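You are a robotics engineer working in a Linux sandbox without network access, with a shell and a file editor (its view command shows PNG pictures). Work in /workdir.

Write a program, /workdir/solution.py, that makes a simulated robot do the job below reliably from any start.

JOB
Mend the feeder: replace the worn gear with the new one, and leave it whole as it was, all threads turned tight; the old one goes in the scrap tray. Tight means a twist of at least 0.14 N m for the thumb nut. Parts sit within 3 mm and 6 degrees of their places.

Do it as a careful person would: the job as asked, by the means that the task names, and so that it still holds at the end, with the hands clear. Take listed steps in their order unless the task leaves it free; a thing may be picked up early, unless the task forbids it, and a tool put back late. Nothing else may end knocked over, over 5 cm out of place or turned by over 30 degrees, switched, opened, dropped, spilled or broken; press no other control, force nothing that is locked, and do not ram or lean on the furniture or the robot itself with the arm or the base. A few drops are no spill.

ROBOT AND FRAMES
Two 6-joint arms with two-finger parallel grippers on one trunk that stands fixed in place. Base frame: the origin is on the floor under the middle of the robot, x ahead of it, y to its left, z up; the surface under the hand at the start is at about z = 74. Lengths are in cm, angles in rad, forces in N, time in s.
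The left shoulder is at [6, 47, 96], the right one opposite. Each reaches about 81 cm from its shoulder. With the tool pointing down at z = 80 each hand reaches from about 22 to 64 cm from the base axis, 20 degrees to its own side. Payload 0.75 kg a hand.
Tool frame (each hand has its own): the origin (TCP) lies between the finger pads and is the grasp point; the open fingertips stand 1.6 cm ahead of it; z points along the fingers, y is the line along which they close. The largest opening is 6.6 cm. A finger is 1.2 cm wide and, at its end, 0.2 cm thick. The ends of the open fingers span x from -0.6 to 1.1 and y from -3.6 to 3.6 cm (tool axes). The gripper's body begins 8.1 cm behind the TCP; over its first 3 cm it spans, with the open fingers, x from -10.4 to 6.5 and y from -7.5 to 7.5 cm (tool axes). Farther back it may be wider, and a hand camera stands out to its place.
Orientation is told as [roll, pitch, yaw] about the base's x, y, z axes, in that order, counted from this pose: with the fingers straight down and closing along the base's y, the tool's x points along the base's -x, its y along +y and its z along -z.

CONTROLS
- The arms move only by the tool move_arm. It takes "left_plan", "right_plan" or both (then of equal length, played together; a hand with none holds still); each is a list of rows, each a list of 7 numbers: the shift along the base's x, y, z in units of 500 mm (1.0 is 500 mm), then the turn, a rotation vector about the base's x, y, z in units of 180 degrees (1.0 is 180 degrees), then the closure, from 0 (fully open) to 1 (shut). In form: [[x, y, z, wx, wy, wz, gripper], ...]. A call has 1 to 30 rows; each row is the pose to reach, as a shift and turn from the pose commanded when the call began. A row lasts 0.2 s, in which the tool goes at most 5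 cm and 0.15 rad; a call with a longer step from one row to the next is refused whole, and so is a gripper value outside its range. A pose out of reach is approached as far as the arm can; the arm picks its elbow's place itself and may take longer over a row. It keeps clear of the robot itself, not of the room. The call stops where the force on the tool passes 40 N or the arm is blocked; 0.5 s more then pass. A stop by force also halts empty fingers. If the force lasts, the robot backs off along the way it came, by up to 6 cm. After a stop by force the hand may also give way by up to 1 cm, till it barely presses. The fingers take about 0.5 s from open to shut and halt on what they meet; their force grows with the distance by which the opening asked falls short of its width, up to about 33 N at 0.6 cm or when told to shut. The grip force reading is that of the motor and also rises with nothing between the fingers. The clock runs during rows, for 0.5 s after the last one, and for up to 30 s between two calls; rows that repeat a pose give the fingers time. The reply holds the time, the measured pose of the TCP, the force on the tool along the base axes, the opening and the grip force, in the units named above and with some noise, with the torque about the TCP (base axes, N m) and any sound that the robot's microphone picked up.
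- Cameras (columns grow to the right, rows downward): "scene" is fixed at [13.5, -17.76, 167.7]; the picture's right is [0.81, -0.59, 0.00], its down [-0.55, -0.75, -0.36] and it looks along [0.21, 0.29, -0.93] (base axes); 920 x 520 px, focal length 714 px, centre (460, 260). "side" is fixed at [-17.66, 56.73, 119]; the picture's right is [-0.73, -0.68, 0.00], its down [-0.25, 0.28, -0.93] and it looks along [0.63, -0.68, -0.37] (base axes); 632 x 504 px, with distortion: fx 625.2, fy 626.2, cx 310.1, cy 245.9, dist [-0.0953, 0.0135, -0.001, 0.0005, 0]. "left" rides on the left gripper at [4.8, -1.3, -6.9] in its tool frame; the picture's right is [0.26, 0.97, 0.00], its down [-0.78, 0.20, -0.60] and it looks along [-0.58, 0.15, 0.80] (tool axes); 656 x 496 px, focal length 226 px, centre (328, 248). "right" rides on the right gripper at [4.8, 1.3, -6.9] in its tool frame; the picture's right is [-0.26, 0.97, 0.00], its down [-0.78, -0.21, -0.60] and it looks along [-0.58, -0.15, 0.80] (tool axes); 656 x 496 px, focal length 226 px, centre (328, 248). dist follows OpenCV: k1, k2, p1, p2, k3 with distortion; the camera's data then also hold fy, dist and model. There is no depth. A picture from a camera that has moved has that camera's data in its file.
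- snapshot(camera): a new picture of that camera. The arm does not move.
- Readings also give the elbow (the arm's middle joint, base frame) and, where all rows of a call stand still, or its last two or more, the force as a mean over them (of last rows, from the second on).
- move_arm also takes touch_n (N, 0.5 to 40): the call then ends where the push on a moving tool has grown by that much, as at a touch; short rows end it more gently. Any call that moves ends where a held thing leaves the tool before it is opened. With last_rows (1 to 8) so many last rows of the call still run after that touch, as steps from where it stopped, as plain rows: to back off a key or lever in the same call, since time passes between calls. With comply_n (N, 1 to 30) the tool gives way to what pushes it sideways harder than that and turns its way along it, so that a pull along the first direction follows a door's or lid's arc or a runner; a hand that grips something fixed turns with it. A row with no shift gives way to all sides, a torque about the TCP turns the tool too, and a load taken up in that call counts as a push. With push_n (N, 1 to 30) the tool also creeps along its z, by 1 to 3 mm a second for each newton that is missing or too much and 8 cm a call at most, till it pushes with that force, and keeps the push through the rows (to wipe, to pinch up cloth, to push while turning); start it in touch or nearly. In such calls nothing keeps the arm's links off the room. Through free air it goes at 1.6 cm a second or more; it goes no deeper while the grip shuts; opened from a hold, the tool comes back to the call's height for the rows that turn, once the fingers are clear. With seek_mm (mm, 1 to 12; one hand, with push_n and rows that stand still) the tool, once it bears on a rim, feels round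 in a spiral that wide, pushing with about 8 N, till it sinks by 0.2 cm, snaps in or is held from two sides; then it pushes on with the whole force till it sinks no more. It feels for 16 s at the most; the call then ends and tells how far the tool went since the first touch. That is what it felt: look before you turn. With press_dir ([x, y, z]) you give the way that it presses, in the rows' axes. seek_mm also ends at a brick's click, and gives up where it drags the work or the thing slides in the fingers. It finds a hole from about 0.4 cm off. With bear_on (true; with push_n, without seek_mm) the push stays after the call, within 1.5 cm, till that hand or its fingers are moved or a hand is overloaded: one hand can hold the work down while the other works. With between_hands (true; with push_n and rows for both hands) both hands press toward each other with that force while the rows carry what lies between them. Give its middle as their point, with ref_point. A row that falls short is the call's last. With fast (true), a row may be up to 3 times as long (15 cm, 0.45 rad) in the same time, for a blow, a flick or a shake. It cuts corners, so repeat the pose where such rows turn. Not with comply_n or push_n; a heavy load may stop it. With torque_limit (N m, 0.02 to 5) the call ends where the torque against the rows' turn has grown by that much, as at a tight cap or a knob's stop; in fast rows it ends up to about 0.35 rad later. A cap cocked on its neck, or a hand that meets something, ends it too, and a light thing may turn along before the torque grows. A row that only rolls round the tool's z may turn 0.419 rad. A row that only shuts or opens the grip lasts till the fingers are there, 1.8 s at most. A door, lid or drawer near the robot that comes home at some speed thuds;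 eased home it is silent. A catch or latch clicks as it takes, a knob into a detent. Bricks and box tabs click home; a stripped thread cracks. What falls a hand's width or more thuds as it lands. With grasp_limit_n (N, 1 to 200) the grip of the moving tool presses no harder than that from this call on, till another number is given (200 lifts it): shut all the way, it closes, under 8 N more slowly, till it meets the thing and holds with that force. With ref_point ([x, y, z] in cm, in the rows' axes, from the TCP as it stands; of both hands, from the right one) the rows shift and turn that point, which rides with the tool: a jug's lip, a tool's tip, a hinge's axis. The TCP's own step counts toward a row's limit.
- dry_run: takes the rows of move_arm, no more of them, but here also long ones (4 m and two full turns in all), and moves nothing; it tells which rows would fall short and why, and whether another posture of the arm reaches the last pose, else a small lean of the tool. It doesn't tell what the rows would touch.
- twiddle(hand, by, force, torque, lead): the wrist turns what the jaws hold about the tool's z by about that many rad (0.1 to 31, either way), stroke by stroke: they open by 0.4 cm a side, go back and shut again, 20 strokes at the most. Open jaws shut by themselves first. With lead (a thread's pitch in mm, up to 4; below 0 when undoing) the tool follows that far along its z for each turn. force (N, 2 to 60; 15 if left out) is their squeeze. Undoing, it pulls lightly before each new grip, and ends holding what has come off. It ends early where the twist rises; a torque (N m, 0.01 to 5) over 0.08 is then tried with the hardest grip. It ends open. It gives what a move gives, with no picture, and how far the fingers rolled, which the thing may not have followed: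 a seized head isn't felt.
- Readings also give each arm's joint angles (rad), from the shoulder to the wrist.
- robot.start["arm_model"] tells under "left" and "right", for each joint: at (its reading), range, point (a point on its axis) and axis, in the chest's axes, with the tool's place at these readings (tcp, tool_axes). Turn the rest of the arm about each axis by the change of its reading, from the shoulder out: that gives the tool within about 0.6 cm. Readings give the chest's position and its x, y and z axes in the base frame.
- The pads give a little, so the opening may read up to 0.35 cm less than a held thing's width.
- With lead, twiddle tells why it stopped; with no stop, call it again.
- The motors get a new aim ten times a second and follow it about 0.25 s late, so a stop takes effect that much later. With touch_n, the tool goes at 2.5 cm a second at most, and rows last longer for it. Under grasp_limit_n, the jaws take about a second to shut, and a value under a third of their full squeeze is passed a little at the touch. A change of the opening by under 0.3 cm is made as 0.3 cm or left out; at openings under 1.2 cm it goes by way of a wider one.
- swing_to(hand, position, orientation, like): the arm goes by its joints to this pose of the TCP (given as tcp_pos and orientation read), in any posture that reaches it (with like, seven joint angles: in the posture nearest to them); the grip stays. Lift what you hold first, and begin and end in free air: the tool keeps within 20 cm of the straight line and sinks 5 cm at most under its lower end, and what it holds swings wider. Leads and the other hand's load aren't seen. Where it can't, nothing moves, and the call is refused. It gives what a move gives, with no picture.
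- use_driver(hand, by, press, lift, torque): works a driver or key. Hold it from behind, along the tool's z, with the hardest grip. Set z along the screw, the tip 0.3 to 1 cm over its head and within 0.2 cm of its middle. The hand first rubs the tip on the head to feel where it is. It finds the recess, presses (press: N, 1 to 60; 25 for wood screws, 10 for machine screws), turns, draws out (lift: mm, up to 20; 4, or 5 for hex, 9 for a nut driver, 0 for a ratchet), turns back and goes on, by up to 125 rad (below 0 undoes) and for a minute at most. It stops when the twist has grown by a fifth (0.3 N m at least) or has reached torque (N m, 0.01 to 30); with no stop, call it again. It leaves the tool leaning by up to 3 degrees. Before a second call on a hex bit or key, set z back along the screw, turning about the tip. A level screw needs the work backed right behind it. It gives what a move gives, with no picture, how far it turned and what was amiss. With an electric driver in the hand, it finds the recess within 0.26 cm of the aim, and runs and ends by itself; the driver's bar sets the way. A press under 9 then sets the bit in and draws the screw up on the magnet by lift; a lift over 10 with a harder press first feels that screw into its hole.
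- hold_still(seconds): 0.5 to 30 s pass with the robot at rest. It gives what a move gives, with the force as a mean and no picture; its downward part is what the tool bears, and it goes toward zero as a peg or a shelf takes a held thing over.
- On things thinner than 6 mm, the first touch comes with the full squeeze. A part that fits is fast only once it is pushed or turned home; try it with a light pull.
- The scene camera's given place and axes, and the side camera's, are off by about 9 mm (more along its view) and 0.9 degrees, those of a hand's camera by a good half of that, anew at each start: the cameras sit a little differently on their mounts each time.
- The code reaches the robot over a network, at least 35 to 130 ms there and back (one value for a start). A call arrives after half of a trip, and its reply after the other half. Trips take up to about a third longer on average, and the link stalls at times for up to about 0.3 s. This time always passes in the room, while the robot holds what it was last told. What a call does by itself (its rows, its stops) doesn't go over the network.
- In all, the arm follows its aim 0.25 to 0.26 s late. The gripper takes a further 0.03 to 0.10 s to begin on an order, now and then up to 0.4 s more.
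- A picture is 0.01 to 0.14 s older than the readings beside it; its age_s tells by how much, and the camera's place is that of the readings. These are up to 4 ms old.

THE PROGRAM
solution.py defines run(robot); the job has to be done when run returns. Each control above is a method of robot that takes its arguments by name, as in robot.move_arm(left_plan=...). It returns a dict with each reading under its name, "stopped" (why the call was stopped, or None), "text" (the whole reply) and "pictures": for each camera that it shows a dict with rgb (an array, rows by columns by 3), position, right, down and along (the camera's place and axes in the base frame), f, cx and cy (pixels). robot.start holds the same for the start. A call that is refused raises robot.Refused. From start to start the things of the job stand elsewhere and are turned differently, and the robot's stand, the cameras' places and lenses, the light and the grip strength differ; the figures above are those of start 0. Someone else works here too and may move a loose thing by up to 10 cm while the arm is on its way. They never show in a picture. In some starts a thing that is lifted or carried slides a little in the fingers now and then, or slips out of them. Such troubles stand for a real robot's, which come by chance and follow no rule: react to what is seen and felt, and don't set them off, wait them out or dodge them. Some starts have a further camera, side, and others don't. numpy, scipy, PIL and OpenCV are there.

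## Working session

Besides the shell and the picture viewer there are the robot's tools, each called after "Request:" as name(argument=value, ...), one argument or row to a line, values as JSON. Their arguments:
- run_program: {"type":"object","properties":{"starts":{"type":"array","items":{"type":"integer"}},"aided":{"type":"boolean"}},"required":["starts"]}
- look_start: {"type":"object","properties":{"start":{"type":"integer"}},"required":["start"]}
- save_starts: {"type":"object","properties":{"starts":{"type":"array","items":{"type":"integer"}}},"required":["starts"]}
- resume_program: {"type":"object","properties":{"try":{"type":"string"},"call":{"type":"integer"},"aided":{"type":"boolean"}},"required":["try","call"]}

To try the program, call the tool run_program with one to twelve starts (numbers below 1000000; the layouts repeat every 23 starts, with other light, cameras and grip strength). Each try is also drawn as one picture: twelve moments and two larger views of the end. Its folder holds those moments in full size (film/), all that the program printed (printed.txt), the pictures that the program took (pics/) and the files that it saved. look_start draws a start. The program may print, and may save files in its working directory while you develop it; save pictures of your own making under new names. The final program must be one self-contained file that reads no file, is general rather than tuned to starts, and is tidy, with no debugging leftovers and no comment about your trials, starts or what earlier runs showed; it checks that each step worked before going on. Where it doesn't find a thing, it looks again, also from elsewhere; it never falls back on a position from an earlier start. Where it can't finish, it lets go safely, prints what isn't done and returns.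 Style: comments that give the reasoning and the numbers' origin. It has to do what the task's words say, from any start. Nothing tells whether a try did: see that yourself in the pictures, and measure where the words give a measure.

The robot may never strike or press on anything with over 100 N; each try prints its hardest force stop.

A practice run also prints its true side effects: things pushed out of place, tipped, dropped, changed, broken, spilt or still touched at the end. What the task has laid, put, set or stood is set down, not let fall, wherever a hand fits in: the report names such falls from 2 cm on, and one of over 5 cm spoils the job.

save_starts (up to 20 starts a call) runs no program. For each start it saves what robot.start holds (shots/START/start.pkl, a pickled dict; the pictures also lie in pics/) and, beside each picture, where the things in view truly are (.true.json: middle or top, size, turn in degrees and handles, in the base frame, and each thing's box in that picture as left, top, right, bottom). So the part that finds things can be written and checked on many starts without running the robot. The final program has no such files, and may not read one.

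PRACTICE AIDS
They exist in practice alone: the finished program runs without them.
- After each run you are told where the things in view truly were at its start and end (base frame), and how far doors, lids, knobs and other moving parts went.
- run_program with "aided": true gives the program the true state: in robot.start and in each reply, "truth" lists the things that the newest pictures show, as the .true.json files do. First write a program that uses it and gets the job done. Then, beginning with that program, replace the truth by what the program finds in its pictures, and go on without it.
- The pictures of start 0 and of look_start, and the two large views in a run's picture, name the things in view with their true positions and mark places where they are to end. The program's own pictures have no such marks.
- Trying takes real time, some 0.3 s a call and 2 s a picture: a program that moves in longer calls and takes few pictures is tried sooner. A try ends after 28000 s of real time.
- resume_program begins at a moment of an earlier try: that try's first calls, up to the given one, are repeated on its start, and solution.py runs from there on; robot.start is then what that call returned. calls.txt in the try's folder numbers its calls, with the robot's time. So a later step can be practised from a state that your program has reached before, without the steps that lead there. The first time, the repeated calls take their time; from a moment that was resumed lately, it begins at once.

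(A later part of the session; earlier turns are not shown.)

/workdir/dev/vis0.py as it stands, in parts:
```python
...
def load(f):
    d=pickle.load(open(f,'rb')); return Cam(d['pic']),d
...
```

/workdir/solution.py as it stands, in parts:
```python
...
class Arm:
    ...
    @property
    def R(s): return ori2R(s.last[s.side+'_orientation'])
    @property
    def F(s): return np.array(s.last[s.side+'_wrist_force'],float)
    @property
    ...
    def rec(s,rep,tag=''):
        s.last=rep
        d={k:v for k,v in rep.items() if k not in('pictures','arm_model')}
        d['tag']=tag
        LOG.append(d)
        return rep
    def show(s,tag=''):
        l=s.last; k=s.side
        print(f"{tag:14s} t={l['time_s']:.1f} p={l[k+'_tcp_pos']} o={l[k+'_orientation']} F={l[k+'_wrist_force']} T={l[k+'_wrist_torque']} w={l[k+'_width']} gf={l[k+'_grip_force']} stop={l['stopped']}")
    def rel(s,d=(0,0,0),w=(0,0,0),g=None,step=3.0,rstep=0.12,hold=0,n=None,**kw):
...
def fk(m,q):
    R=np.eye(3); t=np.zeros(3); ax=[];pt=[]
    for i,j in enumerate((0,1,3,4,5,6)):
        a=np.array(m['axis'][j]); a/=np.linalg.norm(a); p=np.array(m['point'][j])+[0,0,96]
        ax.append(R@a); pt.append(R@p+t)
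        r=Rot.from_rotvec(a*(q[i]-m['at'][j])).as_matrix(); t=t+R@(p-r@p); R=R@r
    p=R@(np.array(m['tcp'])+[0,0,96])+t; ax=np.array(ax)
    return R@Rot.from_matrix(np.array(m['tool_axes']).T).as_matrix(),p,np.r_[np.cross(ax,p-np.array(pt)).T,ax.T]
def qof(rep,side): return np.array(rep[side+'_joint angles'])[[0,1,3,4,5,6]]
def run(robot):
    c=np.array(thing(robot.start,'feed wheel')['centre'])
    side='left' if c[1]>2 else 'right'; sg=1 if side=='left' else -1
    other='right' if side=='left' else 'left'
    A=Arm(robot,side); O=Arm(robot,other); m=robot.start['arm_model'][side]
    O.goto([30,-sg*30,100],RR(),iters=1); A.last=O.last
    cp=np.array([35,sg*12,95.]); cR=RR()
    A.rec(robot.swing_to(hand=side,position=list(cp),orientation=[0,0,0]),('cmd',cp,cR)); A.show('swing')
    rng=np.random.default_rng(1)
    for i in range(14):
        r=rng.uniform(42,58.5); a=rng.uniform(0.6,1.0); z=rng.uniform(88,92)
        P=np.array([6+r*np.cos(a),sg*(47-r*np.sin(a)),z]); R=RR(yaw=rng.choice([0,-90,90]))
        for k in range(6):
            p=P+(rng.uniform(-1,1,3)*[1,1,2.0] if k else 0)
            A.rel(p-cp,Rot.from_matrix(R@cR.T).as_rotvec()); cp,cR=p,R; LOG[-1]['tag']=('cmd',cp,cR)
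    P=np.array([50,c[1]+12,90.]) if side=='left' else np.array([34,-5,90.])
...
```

View /workdir/v/m.png

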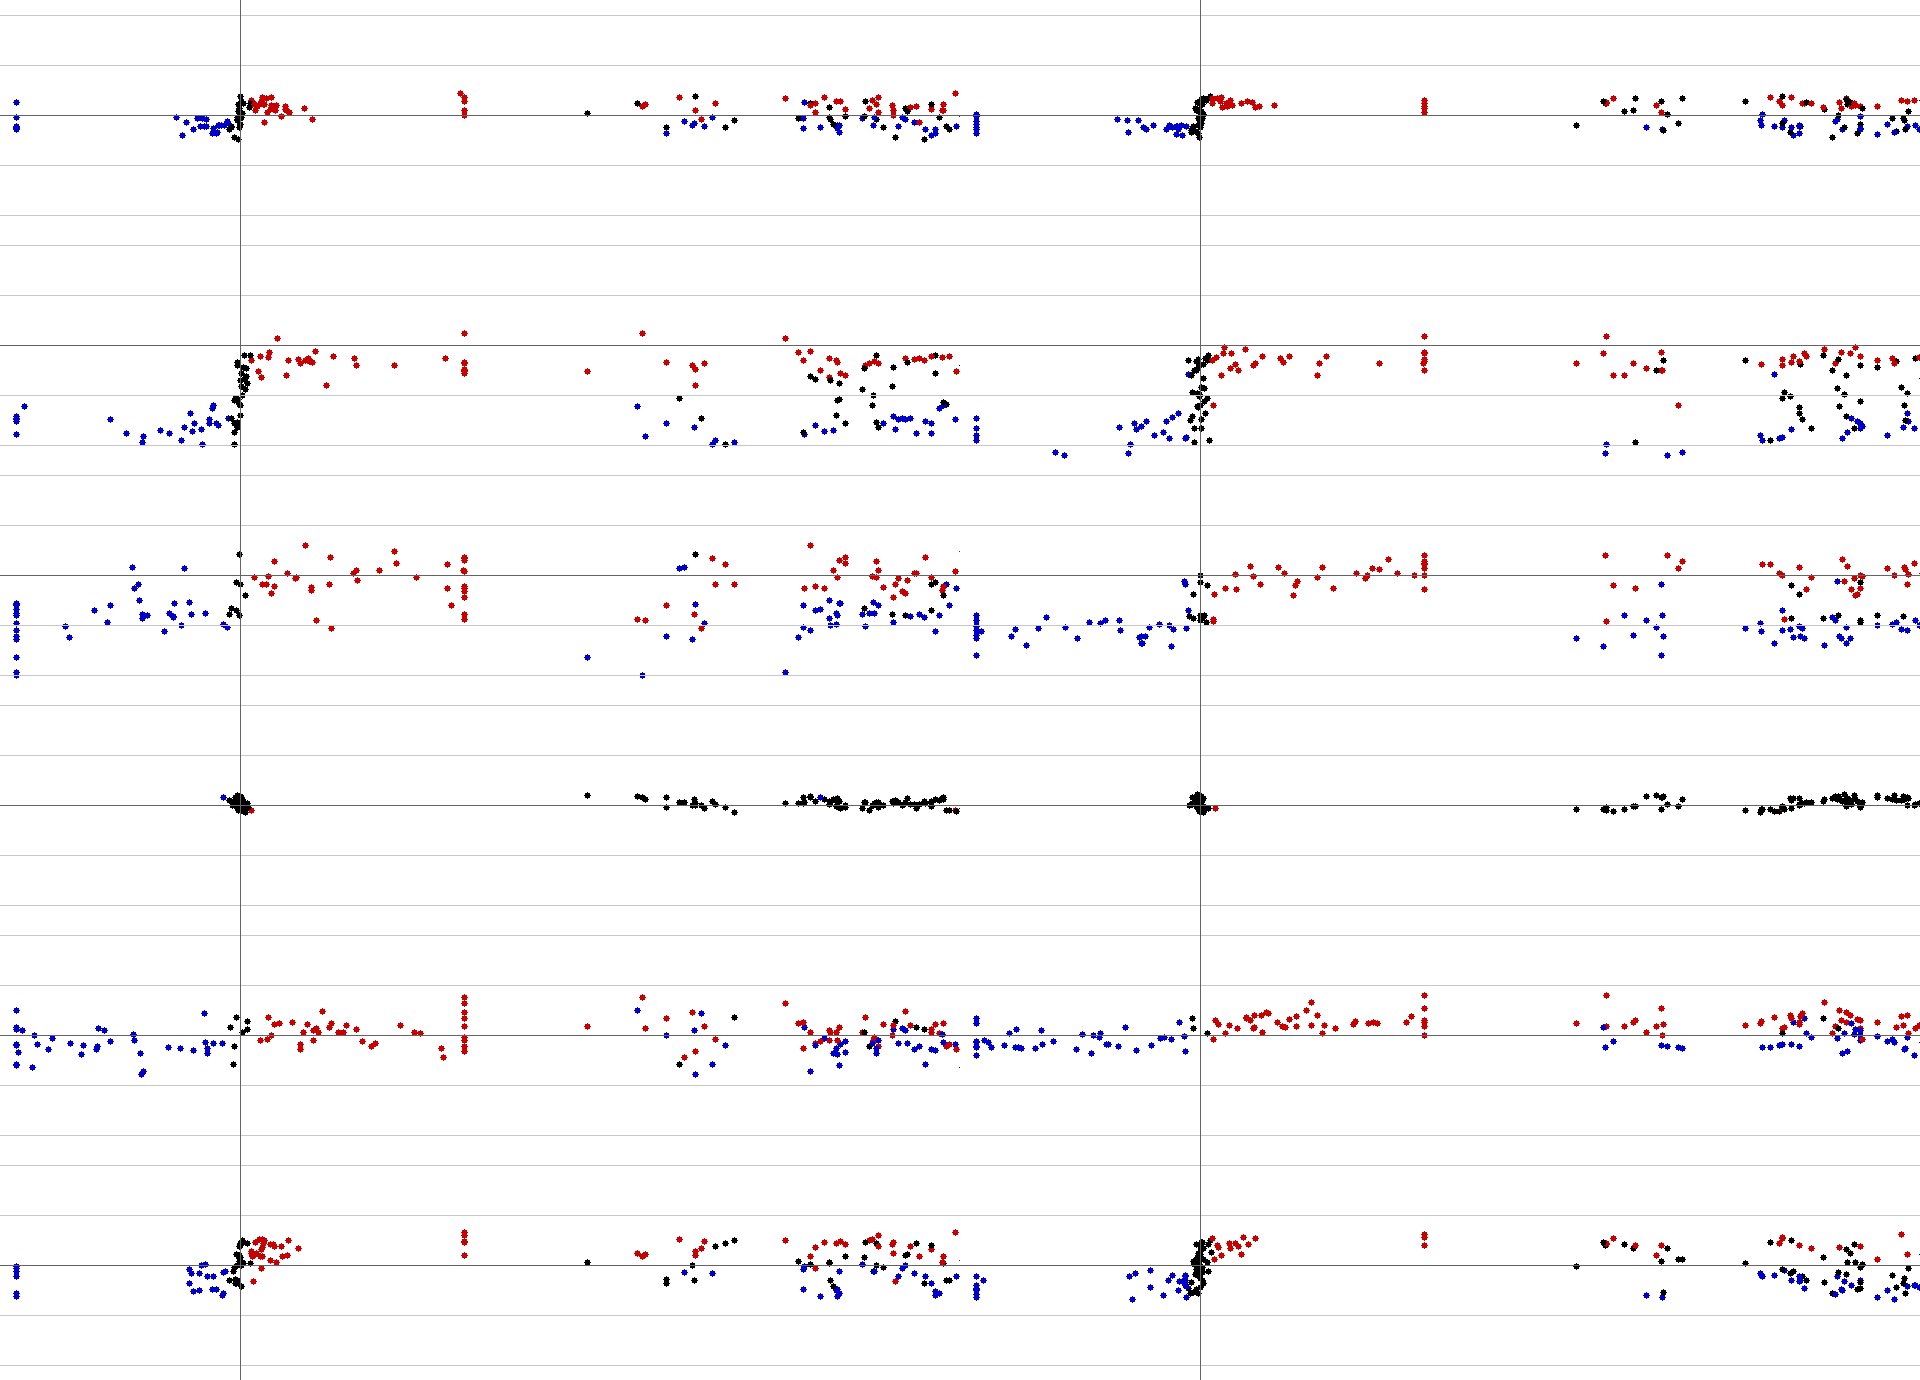

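```bash
mkdir -p /workdir/src && cd /workdir && cat > src/10_geometry.py <<'E'
import cv2
import numpy as np
from scipy.spatial import ConvexHull
from scipy.spatial.transform import Rotation

DEG = np.pi / 180
UP = np.array([0.0, 0.0, 1.0])


# ---------------------------------------------------------------- geometry

def turn(vector):
    return Rotation.from_rotvec(np.array(vector, float)).as_matrix()


def length(vector):
    return float(np.linalg.norm(vector))


def unit(vector):
    return np.asarray(vector, float) / max(length(vector), 1e-9)


def wrap(angle, period=2 * np.pi):
    return (angle + period / 2) % period - period / 2


def turn_onto(a, b):
    """The least rotation that takes direction a to direction b."""
    axis = np.cross(a, b)
    return turn(unit(axis) * np.arctan2(length(axis), np.dot(a, b)))


class Pose:
    """A rigid placement. A twist is (shift, rotation vector about the pose's own origin)."""

    def __init__(self, p=(0, 0, 0), R=np.eye(3)):
        self.p, self.R = np.array(p, float), np.array(R, float)

    def __matmul__(self, other):
        if isinstance(other, Pose):
            return Pose(self.R @ other.p + self.p, self.R @ other.R)
        return np.asarray(other, float) @ self.R.T + self.p

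    def inv(self):
        return Pose(-self.R.T @ self.p, self.R.T)

    def plus(self, twist):
        return Pose(self.p + twist[:3], turn(twist[3:]) @ self.R)

    def minus(self, other):
        return np.r_[self.p - other.p, Rotation.from_matrix(self.R @ other.R.T).as_rotvec()]

    def shifted(self, shift):
        return Pose(self.p + shift, self.R)

    @property
    def yaw(self):
        return np.arctan2(-self.R[0, 1], self.R[1, 1])

    @property
    def tilt(self):
        return np.arccos(np.clip(self.R[2, 2], -1, 1))


def upright(p, yaw=0.0):
    return Pose(p, turn(UP * yaw))


TOOL_DOWN = np.diag([-1.0, 1.0, -1.0])     # the pose from which orientations are counted


def pointing_down(p, yaw=0.0):
    return Pose(p, turn(UP * yaw) @ TOOL_DOWN)


class Solid:
    """A convex piece of one stuff. Only outlines of pieces that are `sharp` are fitted."""

    def __init__(self, stuff, points, sharp=True):
        self.stuff, self.points, self.sharp = stuff, np.array(points, float), sharp
        faces = ConvexHull(self.points).equations
        self.faces = faces[np.unique(faces.round(4), axis=0, return_index=True)[1]]

    def entry(self, origin, rays):
        """How far along each ray the piece is met; inf where it is missed."""
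        slope = rays @ self.faces[:, :3].T
        slope[slope == 0] = 1e-12
        t = -(self.faces[:, :3] @ origin + self.faces[:, 3]) / slope
        near = np.where(slope < 0, t, -np.inf).max(1)
        far = np.where(slope > 0, t, np.inf).min(1)
        return np.where((near < far) & (near > 0), near, np.inf)


class Ring:
    """A level circle that shows within an outline: the rim of a hole or of a top face."""

    def __init__(self, radius, z, y=0.0):
        self.centre, self.radius = np.array([0.0, y, z]), radius


def box(x, y, z, chamfer=0.0):
    """Corners of a box; x, y, z are ranges, or half sizes where they are single numbers."""
    spans = [(-s, s) if np.isscalar(s) else s for s in (x, y, z)]
    points = []
    for ends in np.ndindex(2, 2, 2):
        corner = np.array([span[end] for span, end in zip(spans, ends)], float)
        inward = chamfer * (1 - 2 * np.array(ends))
        points += [corner + inward * (1 - axis) for axis in np.eye(3)] if chamfer else [corner]
    return points


def lathe(profile, x=0.0, y=0.0, sides=24):
    """Corners of a round piece with a profile of (radius, z); the facets straddle the circle."""
    a = np.arange(sides) * 2 * np.pi / sides
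    grow = 1 + (np.pi / sides) ** 2 / 3
    return np.concatenate([np.c_[x + grow * r * np.cos(a), y + grow * r * np.sin(a), np.full(sides, z)]
                           for r, z in profile])
E
cat > src/20_models.py <<'E'


# ---------------------------------------------------------------- the things

BENCH = 74.0
SEAT_GEAR, SEAT_COVER, SEAT_NUT, SEAT_WHEEL = 5.0, 7.2, 8.0, 8.4
POST = 3.3
D = dict(px=2.285, py=4.185, pz0=4.4, pz1=4.99, pc=0.125, bx=3.2, bz=2.1, bc=0.27, tx=1.17, ty=5.41, tz=0.41,
         mx=2.0, qr=0.56, lx=-4.49, ly0=2.06, ly1=2.64, lz0=5.15, lz1=5.5,
         sr=0.25, sz=9.5, dr=0.22, dz=9.0, ir=0.22, iz=7.9,
         wr=1.5, wz=1.62, wc=0.28, wf=1.56, wfz=1.0, nr=1.05, nz0=0.4, nz=1.4, nb=0.6, nh=0.3,
         gr=1.0, gz=0.9, hr=0.8, hz=2.0, gh=0.3, ch=0.28, cx=1.7, cy=4.2, cz=0.8)


def models(D):
    return dict(
        frame=[Solid('blue', box(D['bx'], D['bx'], (0, D['bz']), D['bc'])),
               Solid('blue', box(D['tx'], D['ty'], (0, D['tz']))),
               Solid('motor', box(D['mx'], D['mx'], (D['bz'], 4.4), 0.2), sharp=False),
               Solid('red', box(D['px'], D['py'], (D['pz0'], D['pz1']), D['pc'])),
               Solid('red', lathe([(D['qr'], 5), (D['qr'], 7.19)], y=POST, sides=16)),
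               Solid('red', lathe([(D['qr'], 5), (D['qr'], 7.19)], y=-POST, sides=16)),
               Solid('dark', box((D['lx'], 1.5), (D['ly0'], D['ly1']), (D['lz0'], D['lz1']))),
               Solid('idler', lathe([(0.65, 5.2), (0.65, 6.3)], y=1.9, sides=12), sharp=False),
               Solid('tube', box((1.2, 3.6), (0.7, 1.5), (5.0, 5.9)), sharp=False),
               Solid('steel', lathe([(D['sr'], 5), (D['sr'], D['sz'] - .3), (0.1, D['sz'])], sides=12), sharp=False),
               Solid('steel', lathe([(D['dr'], 7.2), (D['dr'], D['dz'] - .2), (0.1, D['dz'])], y=-POST, sides=12), sharp=False),
               Solid('steel', lathe([(D['ir'], 7.2), (D['ir'], D['iz'] - .2), (0.1, D['iz'])], y=POST, sides=12), sharp=False)],
        cover=[Solid('yellow', box(D['cx'], D['cy'], (0, D['cz']))),
               Ring(D['ch'], D['cz']), Ring(D['ch'], D['cz'], POST), Ring(D['ch'], D['cz'], -POST)],
        wheel=[Solid('white', lathe([(D['wf'], 0), (D['wf'], D['wfz']), (D['wr'], D['wz'] - D['wc']), (D['wr'] - D['wc'], D['wz'])]))],
        nut=[Solid('metal', lathe([(D['nb'], 0), (D['nb'], D['nz0'])]), sharp=False),
             Solid('metal', lathe([(D['nr'], D['nz0']), (D['nr'], D['nz'])])), Ring(D['nh'], D['nz'])],
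        new=[Solid('brass', lathe([(D['gr'], 0), (D['gr'], D['gz'])])),
             Solid('brass', lathe([(D['hr'], D['gz']), (D['hr'], D['hz'])])), Ring(D['gh'], D['hz'])],
        worn=[Solid('dark', lathe([(D['gr'], 0), (D['gr'], D['gz'])])),
              Solid('dark', lathe([(D['hr'], D['gz']), (D['hr'], D['hz'])]))])


MODEL = models(D)
SEATS = dict(worn=(0, 0, SEAT_GEAR), new=(0, 0, SEAT_GEAR), cover=(0, 0, SEAT_COVER),
             nut=(0, -POST, SEAT_NUT), wheel=(0, 0, SEAT_WHEEL))
TIP = 1.6       # the fingertips stand this far ahead of the TCP


def fingers(opening):
    """Both fingers in the tool frame: the wedge at each tip, and the bulge behind it."""
    h, pieces = opening / 2, []
    for side in (1, -1):
        tip = [(x, h + y, TIP) for x in (-0.164, 0.825) for y in (0.002, 0.169)]
        back = [(-1.068, h + 0.245, -1), (1.52, h + 0.169, -1), (1.349, h + 1.303, -1), (-1.068, h + 1.303, -1)]
        rest = back + [(x, h + y, -5) for x in (-2.5, 2.4) for y in (0.3, 3.6)] + [(1.8, h + 3.0, -2.6)]
        pieces += [Solid('finger', np.array(tip + back) * [1, side, 1]),
                   Solid('finger', np.array(rest) * [1, side, 1], sharp=False)]
    return pieces
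E
cat > src/30_vision.py <<'E'


# ---------------------------------------------------------------- pictures

def ramp(value, zero, one):
    return np.clip((value - zero) / (one - zero), 0, 1)


class View:
    """A picture, and where its camera is believed to be (axes: right, down, along)."""

    def __init__(self, picture):
        self.rgb = np.asarray(picture['rgb'], np.float32)
        self.f, self.centre = picture['f'], np.array([picture['cx'], picture['cy']]) - 0.5
        axes = np.array([picture['right'], picture['down'], picture['along']], float).T
        self.pose = Pose(picture['position'], Rotation.from_matrix(axes).as_matrix())
        self.size = np.array(self.rgb.shape[1::-1])
        self.maps = {}

    def project(self, points):
        q = self.pose.inv() @ points
        return self.centre + self.f * q[..., :2] / np.maximum(q[..., 2:], 0.5)

    def rays(self, pixels):
        xy = (np.asarray(pixels) - self.centre) / self.f
        return np.concatenate([xy, np.ones_like(xy[..., :1])], -1) @ self.pose.R.T

    def on_level(self, pixels, z):
        rays = self.rays(pixels)
        return self.pose.p + rays * (z - self.pose.p[2]) / np.minimum(rays[..., 2:], -1e-3)

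    def inside(self, pixels, margin=5):
        return ((pixels > margin) & (pixels < self.size - 1 - margin)).all(-1)

    def likeness(self, stuff):
        """How much each pixel looks like this stuff, from 0 to 1; None for stuff without a colour."""
        if not self.maps:
            r, g, b = np.moveaxis(cv2.GaussianBlur(self.rgb, (0, 0), 0.8), -1, 0)
            total = r + g + b + 20
            self.maps = dict(
                yellow=ramp((g - b) / total, 0.03, 0.10) * ramp(g / (r + 1), 0.55, 0.68),
                red=ramp((r - g) / total, 0.08, 0.20) * ramp(g / (r + 1), 0.66, 0.52),
                blue=ramp((b - r) / total, 0.17, 0.28),
                brass=ramp((r - b) / total, 0.05, 0.14) * ramp(g / (r + 1), 0.45, 0.58),
                dark=ramp(np.maximum(np.maximum(r, g), b), 85, 50))
            self.maps['finger'] = self.maps['dark']
        return self.maps.get(stuff)


class Outline:
    """The points of a body's outline that a view shows, with their normals in the picture.

    The outline of a convex piece is the hull of its projected corners. A point counts where
    the piece is the nearest thing just inside the line and other stuff lies just outside it.
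    `others` are (model, pose) of whatever may hide the body or stand behind it.
    """

    def __init__(self, view, model, pose, others=(), step=3.0):
        solids = [piece for piece in model if isinstance(piece, Solid)]
        scene = [(piece, pose) for piece in solids]
        scene += [(piece, at) for other, at in others for piece in other if isinstance(piece, Solid)]
        stuffs = np.array([piece.stuff for piece, _ in scene] + ['air'])
        found = [self.of_solid(view, piece, pose, step, k) for k, piece in enumerate(solids) if piece.sharp]
        found += [self.of_ring(view, piece, pose, step) for piece in model if isinstance(piece, Ring)]
        owner, points, normals, self.source = (np.concatenate(column) for column in zip(*found))
        pixels = view.project(pose @ points)
        rays = view.rays(np.concatenate([pixels + s * normals for s in (-1.6, -0.3, 0.3, 1.6)]))
        depth = np.array([piece.entry(at.inv() @ view.pose.p, rays @ at.R) for piece, at in scene])
        nearest = depth.min(0).reshape(4, -1)
        first = np.where(np.isfinite(nearest), depth.argmin(0).reshape(4, -1), -1)
        edge = ((first[0] == owner) & (first[1] == owner) & (stuffs[first[2]] == stuffs[first[3]])
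                & (stuffs[first[2]] != stuffs[owner]) & (stuffs[first[2]] != 'finger'))
        own_depth = (view.pose.inv() @ (pose @ points))[:, 2]
        ring = (owner < 0) & (first[1] < len(solids)) & (nearest.min(0) > own_depth - 0.25)
        keep = np.where(owner < 0, ring, edge) & view.inside(pixels)
        self.points, self.pixels, self.normals = points[keep], pixels[keep], normals[keep]
        self.stuff, self.source = np.where(owner < 0, 'ring', stuffs[owner])[keep], self.source[keep]

    @staticmethod
    def of_solid(view, solid, pose, step, index):
        corners = view.project(pose @ solid.points)
        a = cv2.convexHull(corners.astype(np.float32), returnPoints=False)[:, 0]
        b = np.roll(a, -1)
        sides = corners[b] - corners[a]
        lengths = np.linalg.norm(sides, axis=1) + 1e-9
        ends = np.r_[0, np.cumsum(lengths)]
        along = np.arange(step / 2, ends[-1], max(step, ends[-1] / 400))
        k = np.searchsorted(ends, along, side='right') - 1
        share = ((along - ends[k]) / lengths[k])[:, None]
        normals = sides[k][:, ::-1] * [1, -1] / lengths[k, None]
        normals *= np.sign(((corners[a[k]] - corners.mean(0)) * normals).sum(1))[:, None]
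        points = solid.points[a[k]] * (1 - share) + solid.points[b[k]] * share
        return np.full(len(k), index), points, normals, np.c_[np.full(len(k), index), a[k], b[k], share]

    @staticmethod
    def of_ring(view, ring, pose, step):
        scale = view.f / length(pose @ ring.centre - view.pose.p)
        angles = np.linspace(0, 2 * np.pi, max(10, int(2 * np.pi * ring.radius * scale / step)), endpoint=False)
        outward = np.c_[np.cos(angles), np.sin(angles), 0 * angles]
        points = ring.centre + ring.radius * outward
        pixels = view.project(pose @ points)
        tangents = np.roll(pixels, -1, 0) - np.roll(pixels, 1, 0)
        normals = tangents[:, ::-1] * [1, -1] / (np.linalg.norm(tangents, axis=1, keepdims=True) + 1e-9)
        normals *= np.sign(((pixels - pixels.mean(0)) * normals).sum(1))[:, None]
        return np.full(len(angles), -1), points, normals, np.c_[np.full(len(angles), -1), np.full(len(angles), ring.tag if hasattr(ring, 'tag') else 0), angles, angles]

    def edges(self, view, reach):
        """The colour step nearest to each point along its normal: offset (px), and whether there is one."""
        s = np.arange(-reach - 1.5, reach + 1.51, 0.5)
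        profile = 0
        for aside in (-1, 0, 1):
            at = self.pixels + aside * self.normals[:, ::-1] * [1, -1]
            at = (at[:, None] + s[:, None] * self.normals[:, None]).astype(np.float32)
            profile = profile + cv2.remap(view.rgb, at[..., 0], at[..., 1], cv2.INTER_CUBIC,
                                          borderMode=cv2.BORDER_REPLICATE) / 3
        step, s = np.linalg.norm(profile[:, 3:] - profile[:, :-3], axis=2), s[:-3] + 0.75
        peak = (step[:, 1:-1] >= step[:, :-2]) & (step[:, 1:-1] > step[:, 2:]) & (step[:, 1:-1] > 12)
        merit = peak * np.minimum(step[:, 1:-1], 60) * np.exp(-0.5 * (s[1:-1] / reach) ** 2)
        i, j = np.arange(len(step)), merit.argmax(1) + 1
        before, here, after = step[i, j - 1], step[i, j], step[i, j + 1]
        return s[j] + 0.25 * (before - after) / np.minimum(before - 2 * here + after, -1e-3), peak.any(1)

    def match(self, view, reach):
        """How well the outline fits at each shift of up to `reach` px: colour steps across it,
        and the stuff's own colour inside but not outside."""
        pad = reach + 4
        if view.maps.get('pad') != pad:
            smooth = cv2.GaussianBlur(view.rgb, (0, 0), 1.0)
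            view.likeness('dark')
            view.maps['pad'] = pad
            view.maps['slopes'] = [np.pad(np.gradient(smooth, axis=k), ((pad, pad), (pad, pad), (0, 0))) for k in (1, 0)]
        dx, dy = view.maps['slopes']
        colours = {stuff: np.pad(view.likeness(stuff), pad) for stuff in set(self.stuff)
                   if view.likeness(stuff) is not None}

        def around(image, pixel):
            u, v = np.round(pixel).astype(int) + pad
            return image[v - reach:v + reach + 1, u - reach:u + reach + 1]

        score = np.zeros((2 * reach + 1,) * 2)
        for pixel, normal, stuff in zip(self.pixels, self.normals, self.stuff):
            across = around(dx, pixel) * normal[0] + around(dy, pixel) * normal[1]
            step = np.minimum(np.sqrt((across ** 2).sum(-1)) / 14, 1)
            if stuff in colours:
                step = 0.4 * step + 0.6 * (around(colours[stuff], pixel - 2.2 * normal)
                                           - around(colours[stuff], pixel + 2.2 * normal))
            score += step
        return score / max(len(self.pixels), 12)


def search(view, model, poses, others, reach):
    """The best of these poses when each may slide across the view by `reach` px, and its score."""
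    best = (-1.0, poses[0])
    for pose in poses:
        score = Outline(view, model, pose, others, step=5.0).match(view, reach)
        v, u = np.unravel_index(score.argmax(), score.shape)
        if score[v, u] > best[0]:
            middle = pose @ np.mean([s.points.mean(0) for s in model if isinstance(s, Solid)], axis=0)
            ray = view.rays(view.project(middle) + [u - reach, v - reach])
            swing = Pose(R=turn_onto(middle - view.pose.p, ray))
            best = (score[v, u], Pose(view.pose.p) @ swing @ Pose(-view.pose.p) @ pose)
    return best[1], best[0]


class Fit:
    """A body's pose, drawn onto the edges in a view by robust least squares.

    `expected` and `spread` (a twist's standard deviations, or their covariance) hold what the
    picture leaves open. `share` is the part of the outline that found an edge within a pixel,
    `weight` what the picture tells about the twist (an inverse covariance).
    """

    def __init__(self, view, model, start, expected, spread, others=(), reaches=(4, 3, 2, 1.5)):
        spread = np.asarray(spread, float)
        prior = np.linalg.inv(spread if spread.ndim == 2 else np.diag(spread ** 2))
        self.pose, self.share, self.count, self.weight = start, 0.0, 0, np.zeros((6, 6))
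        for reach in reaches:
            outline = Outline(view, model, self.pose, others)
            if len(outline.points) < 8:
                self.share = 0.0
                return
            offsets, there = outline.edges(view, reach)
            edges = outline.pixels + offsets[:, None] * outline.normals

            def misses(pose):
                return ((view.project(pose @ outline.points) - edges) * outline.normals).sum(1)

            for _ in range(4):
                miss = misses(self.pose)
                slope = np.array([misses(self.pose.plus(e)) - miss for e in 1e-4 * np.eye(6)]).T / 1e-4
                # Neighbouring points err alike, so each counts as good to one pixel only.
                weights = there / (1 + (miss / (0.4 * reach)) ** 2)
                self.weight = slope.T @ (weights[:, None] * slope)
                pull = slope.T @ (weights * miss) + prior @ self.pose.minus(expected)
                self.pose = self.pose.plus(-np.linalg.solve(self.weight + prior, pull))
            good = there & (np.abs(misses(self.pose)) < 1.0)
            self.share, self.count = good.mean(), int(good.sum())
E
cat > src/40_hand.py <<'E'


# ---------------------------------------------------------------- a hand

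class Trouble(Exception):
    """A step that can't be done."""


# Command minus reading, per joint (rad): its mean under the arm's own weight, and the friction's
# dead band to either side of that. Measured by stepping the arm to and fro in free air.
SAG = np.array([0.0, -0.020, -0.010, 0.0, 0.0, 0.0])
PLAY = np.array([0.004, 0.0135, 0.008, 0.002, 0.003, 0.007])
STRAIGHT = 0.17     # least bend of the elbow; a straighter arm can't correct its reach
OPENING = 6.7       # opening per unit of closure, with the pads just touching at closure 0.99


class Hand:
    """An arm with its gripper and camera, steered by where the tool truly is.

    The readings are off by joint zero errors, and the camera by its mount. Those are estimated
    (a Kalman filter) from every picture that shows the feeder or the fingers. The state is:
    6 joint offsets, the mount's twist in the tool frame, and a shift of the arm's base.
    """

    def __init__(self, robot, side):
        self.robot, self.side, self.sign = robot, side, 1 if side == 'left' else -1
        model, chest = robot.start['arm_model'][side], np.array(robot.start['chest position'])
        self.joints = [j for j, axis in enumerate(model['axis']) if any(axis)]
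        self.zero = np.array(model['at'])[self.joints]
        self.limits = np.array(model['range'])[self.joints] + [0.06, -0.06]
        self.limits[2, 0] = STRAIGHT
        self.axes = [unit(model['axis'][j]) for j in self.joints]
        self.pivots = [chest + model['point'][j] for j in self.joints]
        self.home = Pose(chest + model['tcp'], Rotation.from_matrix(np.array(model['tool_axes']).T).as_matrix())
        self.shoulder = self.pivots[1]
        axes = np.array([[0.2562, 0.9666, 0], [-0.7755, 0.2055, -0.597], [-0.577, 0.153, 0.8023]])
        axes[[0, 1, 2], [0, 1, 1]] *= self.sign
        self.given_mount = Pose([4.8, -1.3 * self.sign, -6.9], Rotation.from_matrix(axes.T).as_matrix())
        self.error = np.zeros(15)
        self.doubt = np.diag(np.r_[np.array([2.5, 1, 1, 3, 3, 3]) * DEG, [0.45] * 3, [0.4 * DEG] * 3, 1.5, 1.5, 0.4] ** 2)
        self.closure, self.held, self.grip = 0.0, None, None
        self.q = np.array(robot.start[side + '_joint angles'])[self.joints]
        self.take(robot.start)
        self.command = self.q + SAG / 2
        # A picture's data give the read pose too, but for a fixed offset.
        seen = View(robot.start['pictures'][side]).pose @ self.given_mount.inv()
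        self.picture_offset = self.chain(self.q)[0].minus(seen)

    # ---- kinematics

    def chain(self, q):
        """The tool's pose at these joint angles, and its twist per joint."""
        pose, axes, pivots = Pose(), [], []
        for axis, pivot, angle in zip(self.axes, self.pivots, q - self.zero):
            axes.append(pose.R @ axis)
            pivots.append(pose @ pivot)
            R = turn(axis * angle)
            pose = pose @ Pose(pivot - R @ pivot, R)
        pose = pose @ self.home
        return pose, np.r_[np.cross(axes, pose.p - np.array(pivots)).T, np.transpose(axes)]

    def solve(self, pose, q, limits=None):
        """Joint angles for a pose. At a joint's limit the place goes first and the tool leans."""
        scale = np.array([1, 1, 1, 1.5, 1.5, 1.5])
        low, high = (-np.inf, np.inf) if limits is None else limits.T
        for _ in range(40):
            at, jacobian = self.chain(q)
            miss, jacobian = scale * pose.minus(at), scale[:, None] * jacobian
            free = np.ones(6, bool)
            for _ in range(2):
                J = jacobian * free
                step = np.linalg.solve(J.T @ J + 1e-3 * np.eye(6), J.T @ miss)
                free &= ~(((q <= low) & (step < 0)) | ((q >= high) & (step > 0)))
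            last, q = q, np.clip(q + step * min(1, 0.3 / (np.abs(step).max() + 1e-9)), low, high)
            if np.abs(q - last).max() < 2e-5:
                break
        return q

    def true_pose(self, q, error=None):
        error = self.error if error is None else error
        return self.chain(q + error[:6])[0].shifted(error[12:])

    def angles_for(self, pose, q=None):
        """The readings at which the tool truly has this pose."""
        q = (self.q if q is None else q) + self.error[:6]
        return self.solve(pose.shifted(-self.error[12:]), q, self.limits + self.error[:6, None]) - self.error[:6]

    def camera(self, error=None):
        error = self.error if error is None else error
        return self.true_pose(self.q, error) @ self.given_mount.plus(error[6:12])

    @property
    def pose(self):
        return self.true_pose(self.q)

    @property
    def mount(self):
        return self.given_mount.plus(self.error[6:12])

    # ---- readings and their errors

    def take(self, reply):
        """Note a reply. The joint readings are coarse; the TCP's reading gives finer angles."""
        def read(name):
            return reply[f'{self.side}_{name}']
        R = Rotation.from_euler('xyz', read('orientation')).as_matrix() @ TOOL_DOWN
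        self.moved_to(self.refined(Pose(read('tcp_pos'), R), np.array(read('joint angles'))[self.joints]))
        self.width, self.squeeze = read('width'), read('grip_force')
        self.force = np.array(reply.get(self.side + '_mean force', read('wrist_force')))
        self.torque, self.reply = np.array(read('wrist_torque')), reply
        return reply

    def refined(self, pose, q):
        at, jacobian = self.chain(q)
        J = jacobian / np.r_[[0.01] * 3, [0.001] * 3][:, None]
        miss = pose.minus(at) / np.r_[[0.01] * 3, [0.001] * 3]
        return q + np.linalg.solve(J.T @ J + np.eye(6) / 0.004 ** 2, J.T @ miss)

    def moved_to(self, q):
        """The links bend differently in another posture, so old pictures count for less there."""
        way = length(self.chain(q)[0].p - self.chain(self.q)[0].p) + 3 * abs(q[5] - self.q[5])
        drift = np.r_[np.array([0.01, 0.015, 0.015, 0.03, 0.03, 0.02]) * DEG, np.zeros(6), [0.004] * 3]
        self.doubt = self.doubt + np.diag(drift ** 2) * way
        self.q = q

    def sensitivity(self, measure):
        now = measure(self.error)
        return np.array([measure(self.error + e).minus(now) for e in 1e-4 * np.eye(15)]).T / 1e-4

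    def learn(self, measure, fit, floor):
        """Correct the errors so that measure(errors), a pose, comes to what a fit has found."""
        H = self.sensitivity(measure)
        noise = np.linalg.inv(fit.weight + 1e-6 * np.eye(6)) + np.diag(np.square(floor))
        gain = self.doubt @ H.T @ np.linalg.inv(H @ self.doubt @ H.T + noise)
        self.error = self.error + gain @ fit.pose.minus(measure(self.error))
        self.doubt = (np.eye(15) - gain @ H) @ self.doubt
        self.doubt = (self.doubt + self.doubt.T) / 2

    def look(self):
        view = View(self.robot.snapshot(camera=self.side)['pictures'][self.side])
        self.moved_to(self.refined((view.pose @ self.given_mount.inv()).plus(self.picture_offset), self.q))
        view.pose = self.camera()
        return view

    def in_the_way(self):
        """What rides with the hand and hides things from its camera."""
        riders = [(fingers(self.width), self.pose)]
        return riders + ([(MODEL[self.held], self.pose @ self.grip)] if self.held else [])

    def see_fingers(self, view):
        """Find the camera's mount from where the fingers show."""
        model, tool, camera = fingers(self.width), self.pose, view.pose
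        starts = [tool.shifted(camera.R[:, 2] * d) for d in (-0.8, -0.4, 0, 0.4, 0.8)]
        start, score = search(view, model, starts, (), 36)
        start = Pose(start @ [0, 0, TIP] - tool.R[:, 2] * TIP, tool.R)
        fit = Fit(view, model, start, tool, [0.5] * 3 + [0.4 * DEG] * 3, reaches=(6, 4, 3, 2, 1.5))
        LOG('fingers', self.side, score, fit.share, fit.count, fit.pose.minus(tool))  #dbg
        if fit.share < 0.7:
            return False
        self.learn(lambda e: camera @ self.given_mount.plus(e[6:12]).inv(), fit, [0.02] * 3 + [0.2 * DEG] * 3)
        view.pose = self.camera()
        return True

    def see_fixed(self, view, model, place, others=()):
        """Correct the errors from a body whose place is known."""
        camera, others = view.pose, list(others) + self.in_the_way()

        def shown(error):
            return camera @ self.camera(error).inv() @ place

        H = self.sensitivity(shown)
        spread = 4 * H @ self.doubt @ H.T + np.diag(np.square([0.1] * 3 + [0.5 * DEG] * 3))
        scale = view.f / length(place.p - camera.p)
        reach = int(np.clip(scale * np.sqrt(np.trace(spread[:3, :3])), 6, 60))
        starts = [place]
        if reach > 15:
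            middle = Pose(place.p + 5 * UP)
            starts = [middle @ Pose(unit(middle.p - camera.p) * d, turn(UP * a * DEG)) @ middle.inv() @ place
                      for a in (-7, -3.5, 0, 3.5, 7) for d in (-1, 0, 1)]
        start, score = search(view, model, starts, others, reach)
        fit = Fit(view, model, start, place, spread, others, (6, 5, 4, 3, 2, 1.5) if reach > 15 else (3, 2, 1.5))
        LOG('fixed', self.side, reach, score, fit.share, fit.count, (fit.pose @ [0, 0, 8] - place @ [0, 0, 8]), fit.pose.minus(place)[3:] / DEG)  #dbg
        if fit.share < 0.6 or fit.count < 50:
            return False
        self.learn(shown, fit, [0.01] * 3 + [0.1 * DEG] * 3)
        view.pose = self.camera()
        return True

    # ---- motion

    def send(self, poses, **options):
        """Play commanded poses as rows, with more rows put between them where a step is too long."""
        waypoints = [self.chain(self.command)[0]]
        for pose in poses:
            last = waypoints[-1]
            twist = pose.minus(last)
            n = max(1, int(np.ceil(max(length(twist[:3]) / 4.5, length(twist[3:]) / 0.14))))
            waypoints += [last.plus(twist * (i + 1) / n) for i in range(n)]
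        for i in range(0, len(waypoints) - 1, 30):
            origin, part = waypoints[i], waypoints[i + 1:i + 31]
            rows = [np.r_[pose.minus(origin) / np.repeat([50, np.pi], 3), self.closure].tolist() for pose in part]
            self.take(self.robot.move_arm(**{self.side + '_plan': rows}, **options))
            if self.reply['stopped']:
                LOG('STOPPED', self.reply['stopped'], self.reply['text'][:200])  #dbg
                self.command = self.q + SAG
                return False
            self.command = self.solve(part[-1], self.q + SAG)
        return True

    def drive(self, goal, rows=1, joints=slice(None)):
        """Take joints to these readings. A joint that turns round is first led through its dead band."""
        before, way = self.q, np.zeros(6)
        way[joints] = (goal - self.q)[joints]
        slack = np.clip(np.abs(way) / (0.3 * PLAY), 0, 1) * (SAG + np.sign(way) * PLAY * 0.9 - (self.command - self.q))
        steps = [self.command + slack + way * (i + 1) / rows for i in range(rows)]
        done = self.send([self.chain(q)[0] for q in steps])
        # A joint that has moved stands at the edge of its dead band: that anchors the command.
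        moved = np.abs(self.q - before) > np.maximum(PLAY, 0.004)
        self.command += 0.3 * moved * (self.q + SAG + np.sign(self.q - before) * PLAY - self.command)
        return done

    def travel(self, *poses, pace=3.0):
        """Go through free air along straight lines, to within a few millimetres."""
        q, last, steps = self.q, self.pose, []
        for pose in poses:
            twist = pose.minus(last)
            roll = wrap(pose.yaw) - wrap(last.yaw)
            if abs(roll) > np.pi / 2:       # never round the back, where the wrist's stop is
                twist[3:] = Rotation.from_matrix(pose.R @ (turn(UP * roll) @ last.R).T).as_rotvec()
            else:
                roll = 0.0
            n = max(2, int(np.ceil(max(length(twist[:3]) / pace, (length(twist[3:]) + abs(roll)) / 0.13))))
            for share in np.arange(1, n + 1) / n:
                before, q = q, self.angles_for(last.plus(np.r_[0, 0, 0, UP * roll * share]).plus(twist * share), q)
                steps.append(q + SAG + np.clip((q - before) / 0.003, -1, 1) * PLAY * 0.8)
            last = pose
        if not self.send([self.chain(q)[0] for q in steps + steps[-1:]]):
            raise Trouble(f'the {self.side} arm was stopped on its way: {self.reply["stopped"]}')
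        lead = self.command - self.q - SAG
        self.command -= 0.5 * (lead - np.clip(lead, -PLAY, PLAY))

    def trim(self, pose, point=(0, 0, TIP), within=0.04, tries=6):
        """Bring a point of the tool onto the line of approach by the two wrist joints alone.

        They have far less friction than the big joints, and a millimetre costs 0.3 degrees of lean.
        """
        for attempt in range(tries + 1):
            now = self.pose
            miss = (pose @ point - now @ point) @ pose.R[:, :2]
            if length(miss) < within or attempt == tries:
                return length(miss)
            jacobian = self.chain(self.q + self.error[:6])[1]
            lever = (jacobian[:3] + np.cross(jacobian[3:].T, now.R @ point).T)[:, 3:5]
            goal = self.q.copy()
            goal[3:5] += np.clip(np.linalg.solve(pose.R[:, :2].T @ lever, miss), -0.04, 0.04)
            self.drive(goal, joints=slice(3, 5))

    def place(self, pose, point=(0, 0, TIP), within=0.04):
        """Settle on a pose that is near: all joints first, then the wrist."""
        for _ in range(4):
            goal = self.angles_for(pose)
            miss = self.true_pose(goal).minus(self.pose)
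            if length(miss[:2]) < 0.15 and abs(miss[2]) < 0.12 and length(miss[3:]) < 0.7 * DEG:
                break
            self.drive(goal, rows=max(1, int(length(miss[:3]) / 0.5)))
        return self.trim(pose, point, within)

    def set_opening(self, width, **options):
        self.closure = float(np.clip(0.99 - width / OPENING, 0, 1))
        self.send([self.chain(self.command)[0]] * 2, **options)
E
cat > src/00_dbg.py <<'E'
import pickle as _pk, numpy as _np
_np.set_printoptions(precision=2, suppress=True, linewidth=200)
def LOG(*a):
    print(' '.join(f'{x:.2f}' if isinstance(x, (float, _np.floating)) else str(x) for x in a))
_N = [0]
def KEEP(name, view, hand=None, **kw):
    _N[0] += 1
    d = dict(rgb=view.rgb.astype('u1'), f=view.f, centre=view.centre, cam=(view.pose.p, view.pose.R))
    if hand is not None:
        d.update(side=hand.side, tool=(hand.pose.p, hand.pose.R), width=hand.width, held=hand.held, q=hand.q, error=hand.error,
                 grip=None if hand.grip is None else (hand.grip.p, hand.grip.R), truth=hand.reply.get('truth'))
    for k, v in kw.items(): d[k] = (v.p, v.R) if hasattr(v, 'R') else v
    _pk.dump(d, open(f'k{_N[0]:03d}_{name}.pkl', 'wb'))
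def TRUE(rep, name):
    for t in rep.get('truth', []):
        if t['name'] == name and 'centre' in t: return t
E
cat > dev/e5.py <<'E'

NAMES=dict(wheel='feed wheel',nut='thumb nut',cover='feeder cover',worn='worn gear',new='new gear')
def run(robot):
    c=np.array(TRUE(robot.start,'feed wheel')['centre']); F=upright([c[0],c[1],BENCH])
    side='left' if c[1]>2 else 'right'
    H=Hand(robot,side); O=Hand(robot,'right' if side=='left' else 'left')
    O.travel(pointing_down([28,O.sign*45,100])); H.take(O.reply)
    on=['worn','cover','nut','wheel']
    def model():
        M=list(MODEL['frame'])
        for n in on:
            M+=[Solid(s.stuff,s.points+SEATS[n],s.sharp and n=='cover') for s in MODEL[n] if isinstance(s,Solid)]
        return M
    def see(tag,part=None):
        v=H.look(); H.see_fixed(v,model(),F); KEEP(tag,v,H,on=list(on),F=F)
        return v
    def st(tag):
        LOG(tag,'t',H.reply['time_s'],'p',H.pose.p-F.p,'lean',H.pose.R[:2,2]/DEG,'F',H.force,'T',H.torque,'w',H.width,H.squeeze,[l for l in H.reply['text'].split('\n') if not l.startswith(('left','right','chest','time'))])
    def tr(n):
        t=TRUE(robot.snapshot(camera=side),NAMES[n]); LOG('   true',n,t and (np.array(t['centre'])-F.p,t['yaw'],t['tilt']))
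    H.travel(pointing_down(F@[-6,0,18])); v=H.look(); H.see_fingers(v); H.see_fixed(v,model(),F)
    H.set_opening(3.0); v=H.look(); H.see_fingers(v); H.set_opening(5)
    H.travel(pointing_down(F@[-4,0,13])); see('c1')
    Y=-np.pi/2
    H.travel(pointing_down(F@[0,0,15],Y)); see('c2')
    def down(p,yaw,step=0.35):
        z=H.pose.p[2]
        while z>p[2]+1e-3:
            z=max(z-step,p[2]); T=pointing_down([p[0],p[1],z],yaw)
            H.drive(H.angles_for(T)); st('  dn')
            if H.force[2]>8: break
    def up(dz,step=0.35):
        T=H.pose; z=0
        while z<dz-1e-3:
            z=min(z+step,dz); H.drive(H.angles_for(T.shifted(UP*z))); st('  up')
    def park(n,xy,tipz):
        p=F@[xy[0],xy[1],tipz+TIP]
        H.travel(pointing_down([*H.pose.p[:2],BENCH+14],Y),pointing_down([*p[:2],BENCH+14],Y),pointing_down(p+1.2*UP,Y)); see(n+'_over')
        H.place(pointing_down(p+UP,Y)); down(p-0.2*UP,Y); tr(n)
        H.set_opening(H.width+1.2); H.held=None; see(n+'_set'); tr(n)
        H.travel(pointing_down(p+3*UP,Y)); see(n+'_3'); H.travel(pointing_down(p+7*UP,Y)); see(n+'_7'); H.travel(pointing_down([*p[:2],BENCH+15],Y))
    def grab(n,tipz,opening):
        p=F@(np.array(SEATS[n])+UP*(tipz+TIP)); H.set_opening(opening)
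        H.travel(pointing_down([*p[:2],BENCH+14],Y),pointing_down(p+2.2*UP,Y)); see(n+'_a')
        LOG('place',H.place(pointing_down(p+1.6*UP,Y))); see(n+'_b'); down(p,Y); LOG('trim',H.trim(pointing_down(p,Y))); see(n+'_c')
    def took(n):
        H.held=n; H.grip=H.pose.inv()@F@Pose(SEATS[n]); on.remove(n)
    sx=H.sign
    spots=SPOTS
    grab('wheel',0.15,4.4); H.set_opening(-1); st('shut'); took('wheel'); see('wheel_d')
    T=H.pose
    for i in range(14):
        H.send([H.chain(H.command+np.array([0,-0.005,0,0,0,0]))[0]]); st('  pull')
        if H.pose.p[2]-T.p[2]>0.3: break
    tr('wheel'); up(2.0); tr('wheel'); see('wheel_e'); park('wheel',spots[0],0.15)
    grab('nut',0.3,3.2)
    for k in range(4):
        H.take(robot.twiddle(hand=side,by=-12,force=20,lead=-1.0)); st('twiddle'); tr('nut')
        if H.width<2.4: break
    H.command=H.q+SAG; H.closure=1.0
    t=TRUE(robot.snapshot(camera=side),NAMES['nut'])
    took('nut'); H.grip=H.pose.inv()@Pose(np.array(t['centre'])-0.7*UP); see('nut_d'); up(1.5); tr('nut'); see('nut_e')
    yaw=H.pose.yaw; tipz=(H.pose@[0,0,TIP]-(H.pose@H.grip).p)[2]; park('nut',spots[1],tipz)
    grab('cover',0.12,4.8); H.set_opening(-1); st('shut'); took('cover'); see('cover_d'); up(3.0); tr('cover'); see('cover_e'); park('cover',spots[2],0.12)
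    H.travel(pointing_down(F@[-5,0,13])); see('open0')
    grab('worn',1.05,3.0); H.set_opening(-1); st('shut'); took('worn'); see('worn_d'); up(5.2); tr('worn'); see('worn_e'); park('worn',spots[3],1.05)
    H.set_opening(6.6)
    for i,(p,yaw,pitch) in enumerate([((0,0,14),-90,0),((0,0,13),-45,0),((-3,0,13),0,0),((-6,0,9),0,-20),((-5,5,10),-45,-15),((-5,-5,10),45,-15),((0,0,13),90,0)]):
        H.travel(pointing_down(F@[p[0],p[1],14],yaw*DEG)); H.travel(Pose(F@p,turn(UP*yaw*DEG)@turn([0,pitch*DEG,0])@TOOL_DOWN)); see(f'bare{i}')
    H.travel(pointing_down([28,H.sign*45,100])); robot.snapshot(camera='scene')
SPOTS=[(-10,-3),(-9,3),(0,12),(-15,-1)]
E
cat > dev/build.sh <<'E'
#!/bin/bash
cd /workdir; cat src/00_dbg.py src/10_geometry.py src/20_models.py src/30_vision.py src/40_hand.py "$@" > solution.py; python3 -m py_compile solution.py
E
chmod +x dev/build.sh; dev/build.sh dev/e5.py; python3 - <<'E'
import sys; sys.path.insert(0,'/workdir')
import solution as S, pickle, numpy as np, time
class R: pass
r=R(); r.start=pickle.load(open('/workdir/shots/6/start.pkl','rb'))
H=S.Hand(r,'left'); print(H.pose.p,H.q,H.picture_offset)
v=S.View(r.start['pictures']['left']); v.pose=H.camera()
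t=time.time(); H.see_fingers(v); print(time.time()-t)
M=list(S.MODEL['frame'])
for n in ['worn','cover','nut','wheel']: M+=[S.Solid(s.stuff,s.points+S.SEATS[n],s.sharp and n=='cover') for s in S.MODEL[n] if isinstance(s,S.Solid)]
t=time.time(); H.see_fixed(v,M,S.upright([46,10,74])); print(time.time()-t,H.error)
for p in ([46,1.7,84],[41.4,-10.9,77]):
    q=H.angles_for(S.pointing_down(p)); print(q,H.true_pose(q).p,H.true_pose(q).R[:,2])
E
```

```text
[ 34.36  23.89 107.34] [ 0.68  0.04  1.48 -0.    1.64  0.68] [-0.01  0.06 -0.06  0.   -0.   -0.  ]
fingers left 0.80 0.99 95 [ 0.51  0.42  0.16  0.   -0.   -0.  ]
0.07976889610290527
fixed left 55 0.92 0.97 115 [-1.43  1.54 -1.24] [ 2.19  2.84 -2.66]
0.4314420223236084 [ 0.   -0.   -0.    0.   -0.05  0.05  0.5  -0.42  0.16  0.    0.   -0.   -1.14 -0.4  -0.07]
[ 0.83  1.16  0.37 -0.    1.62  0.78] [46.   1.7 84. ] [ 0.04 -0.04 -1.  ]
[ 1.    1.16  0.68 -0.    0.88  0.96] [ 41.36 -10.84  77.02] [ 0.25 -0.39 -0.89]
```

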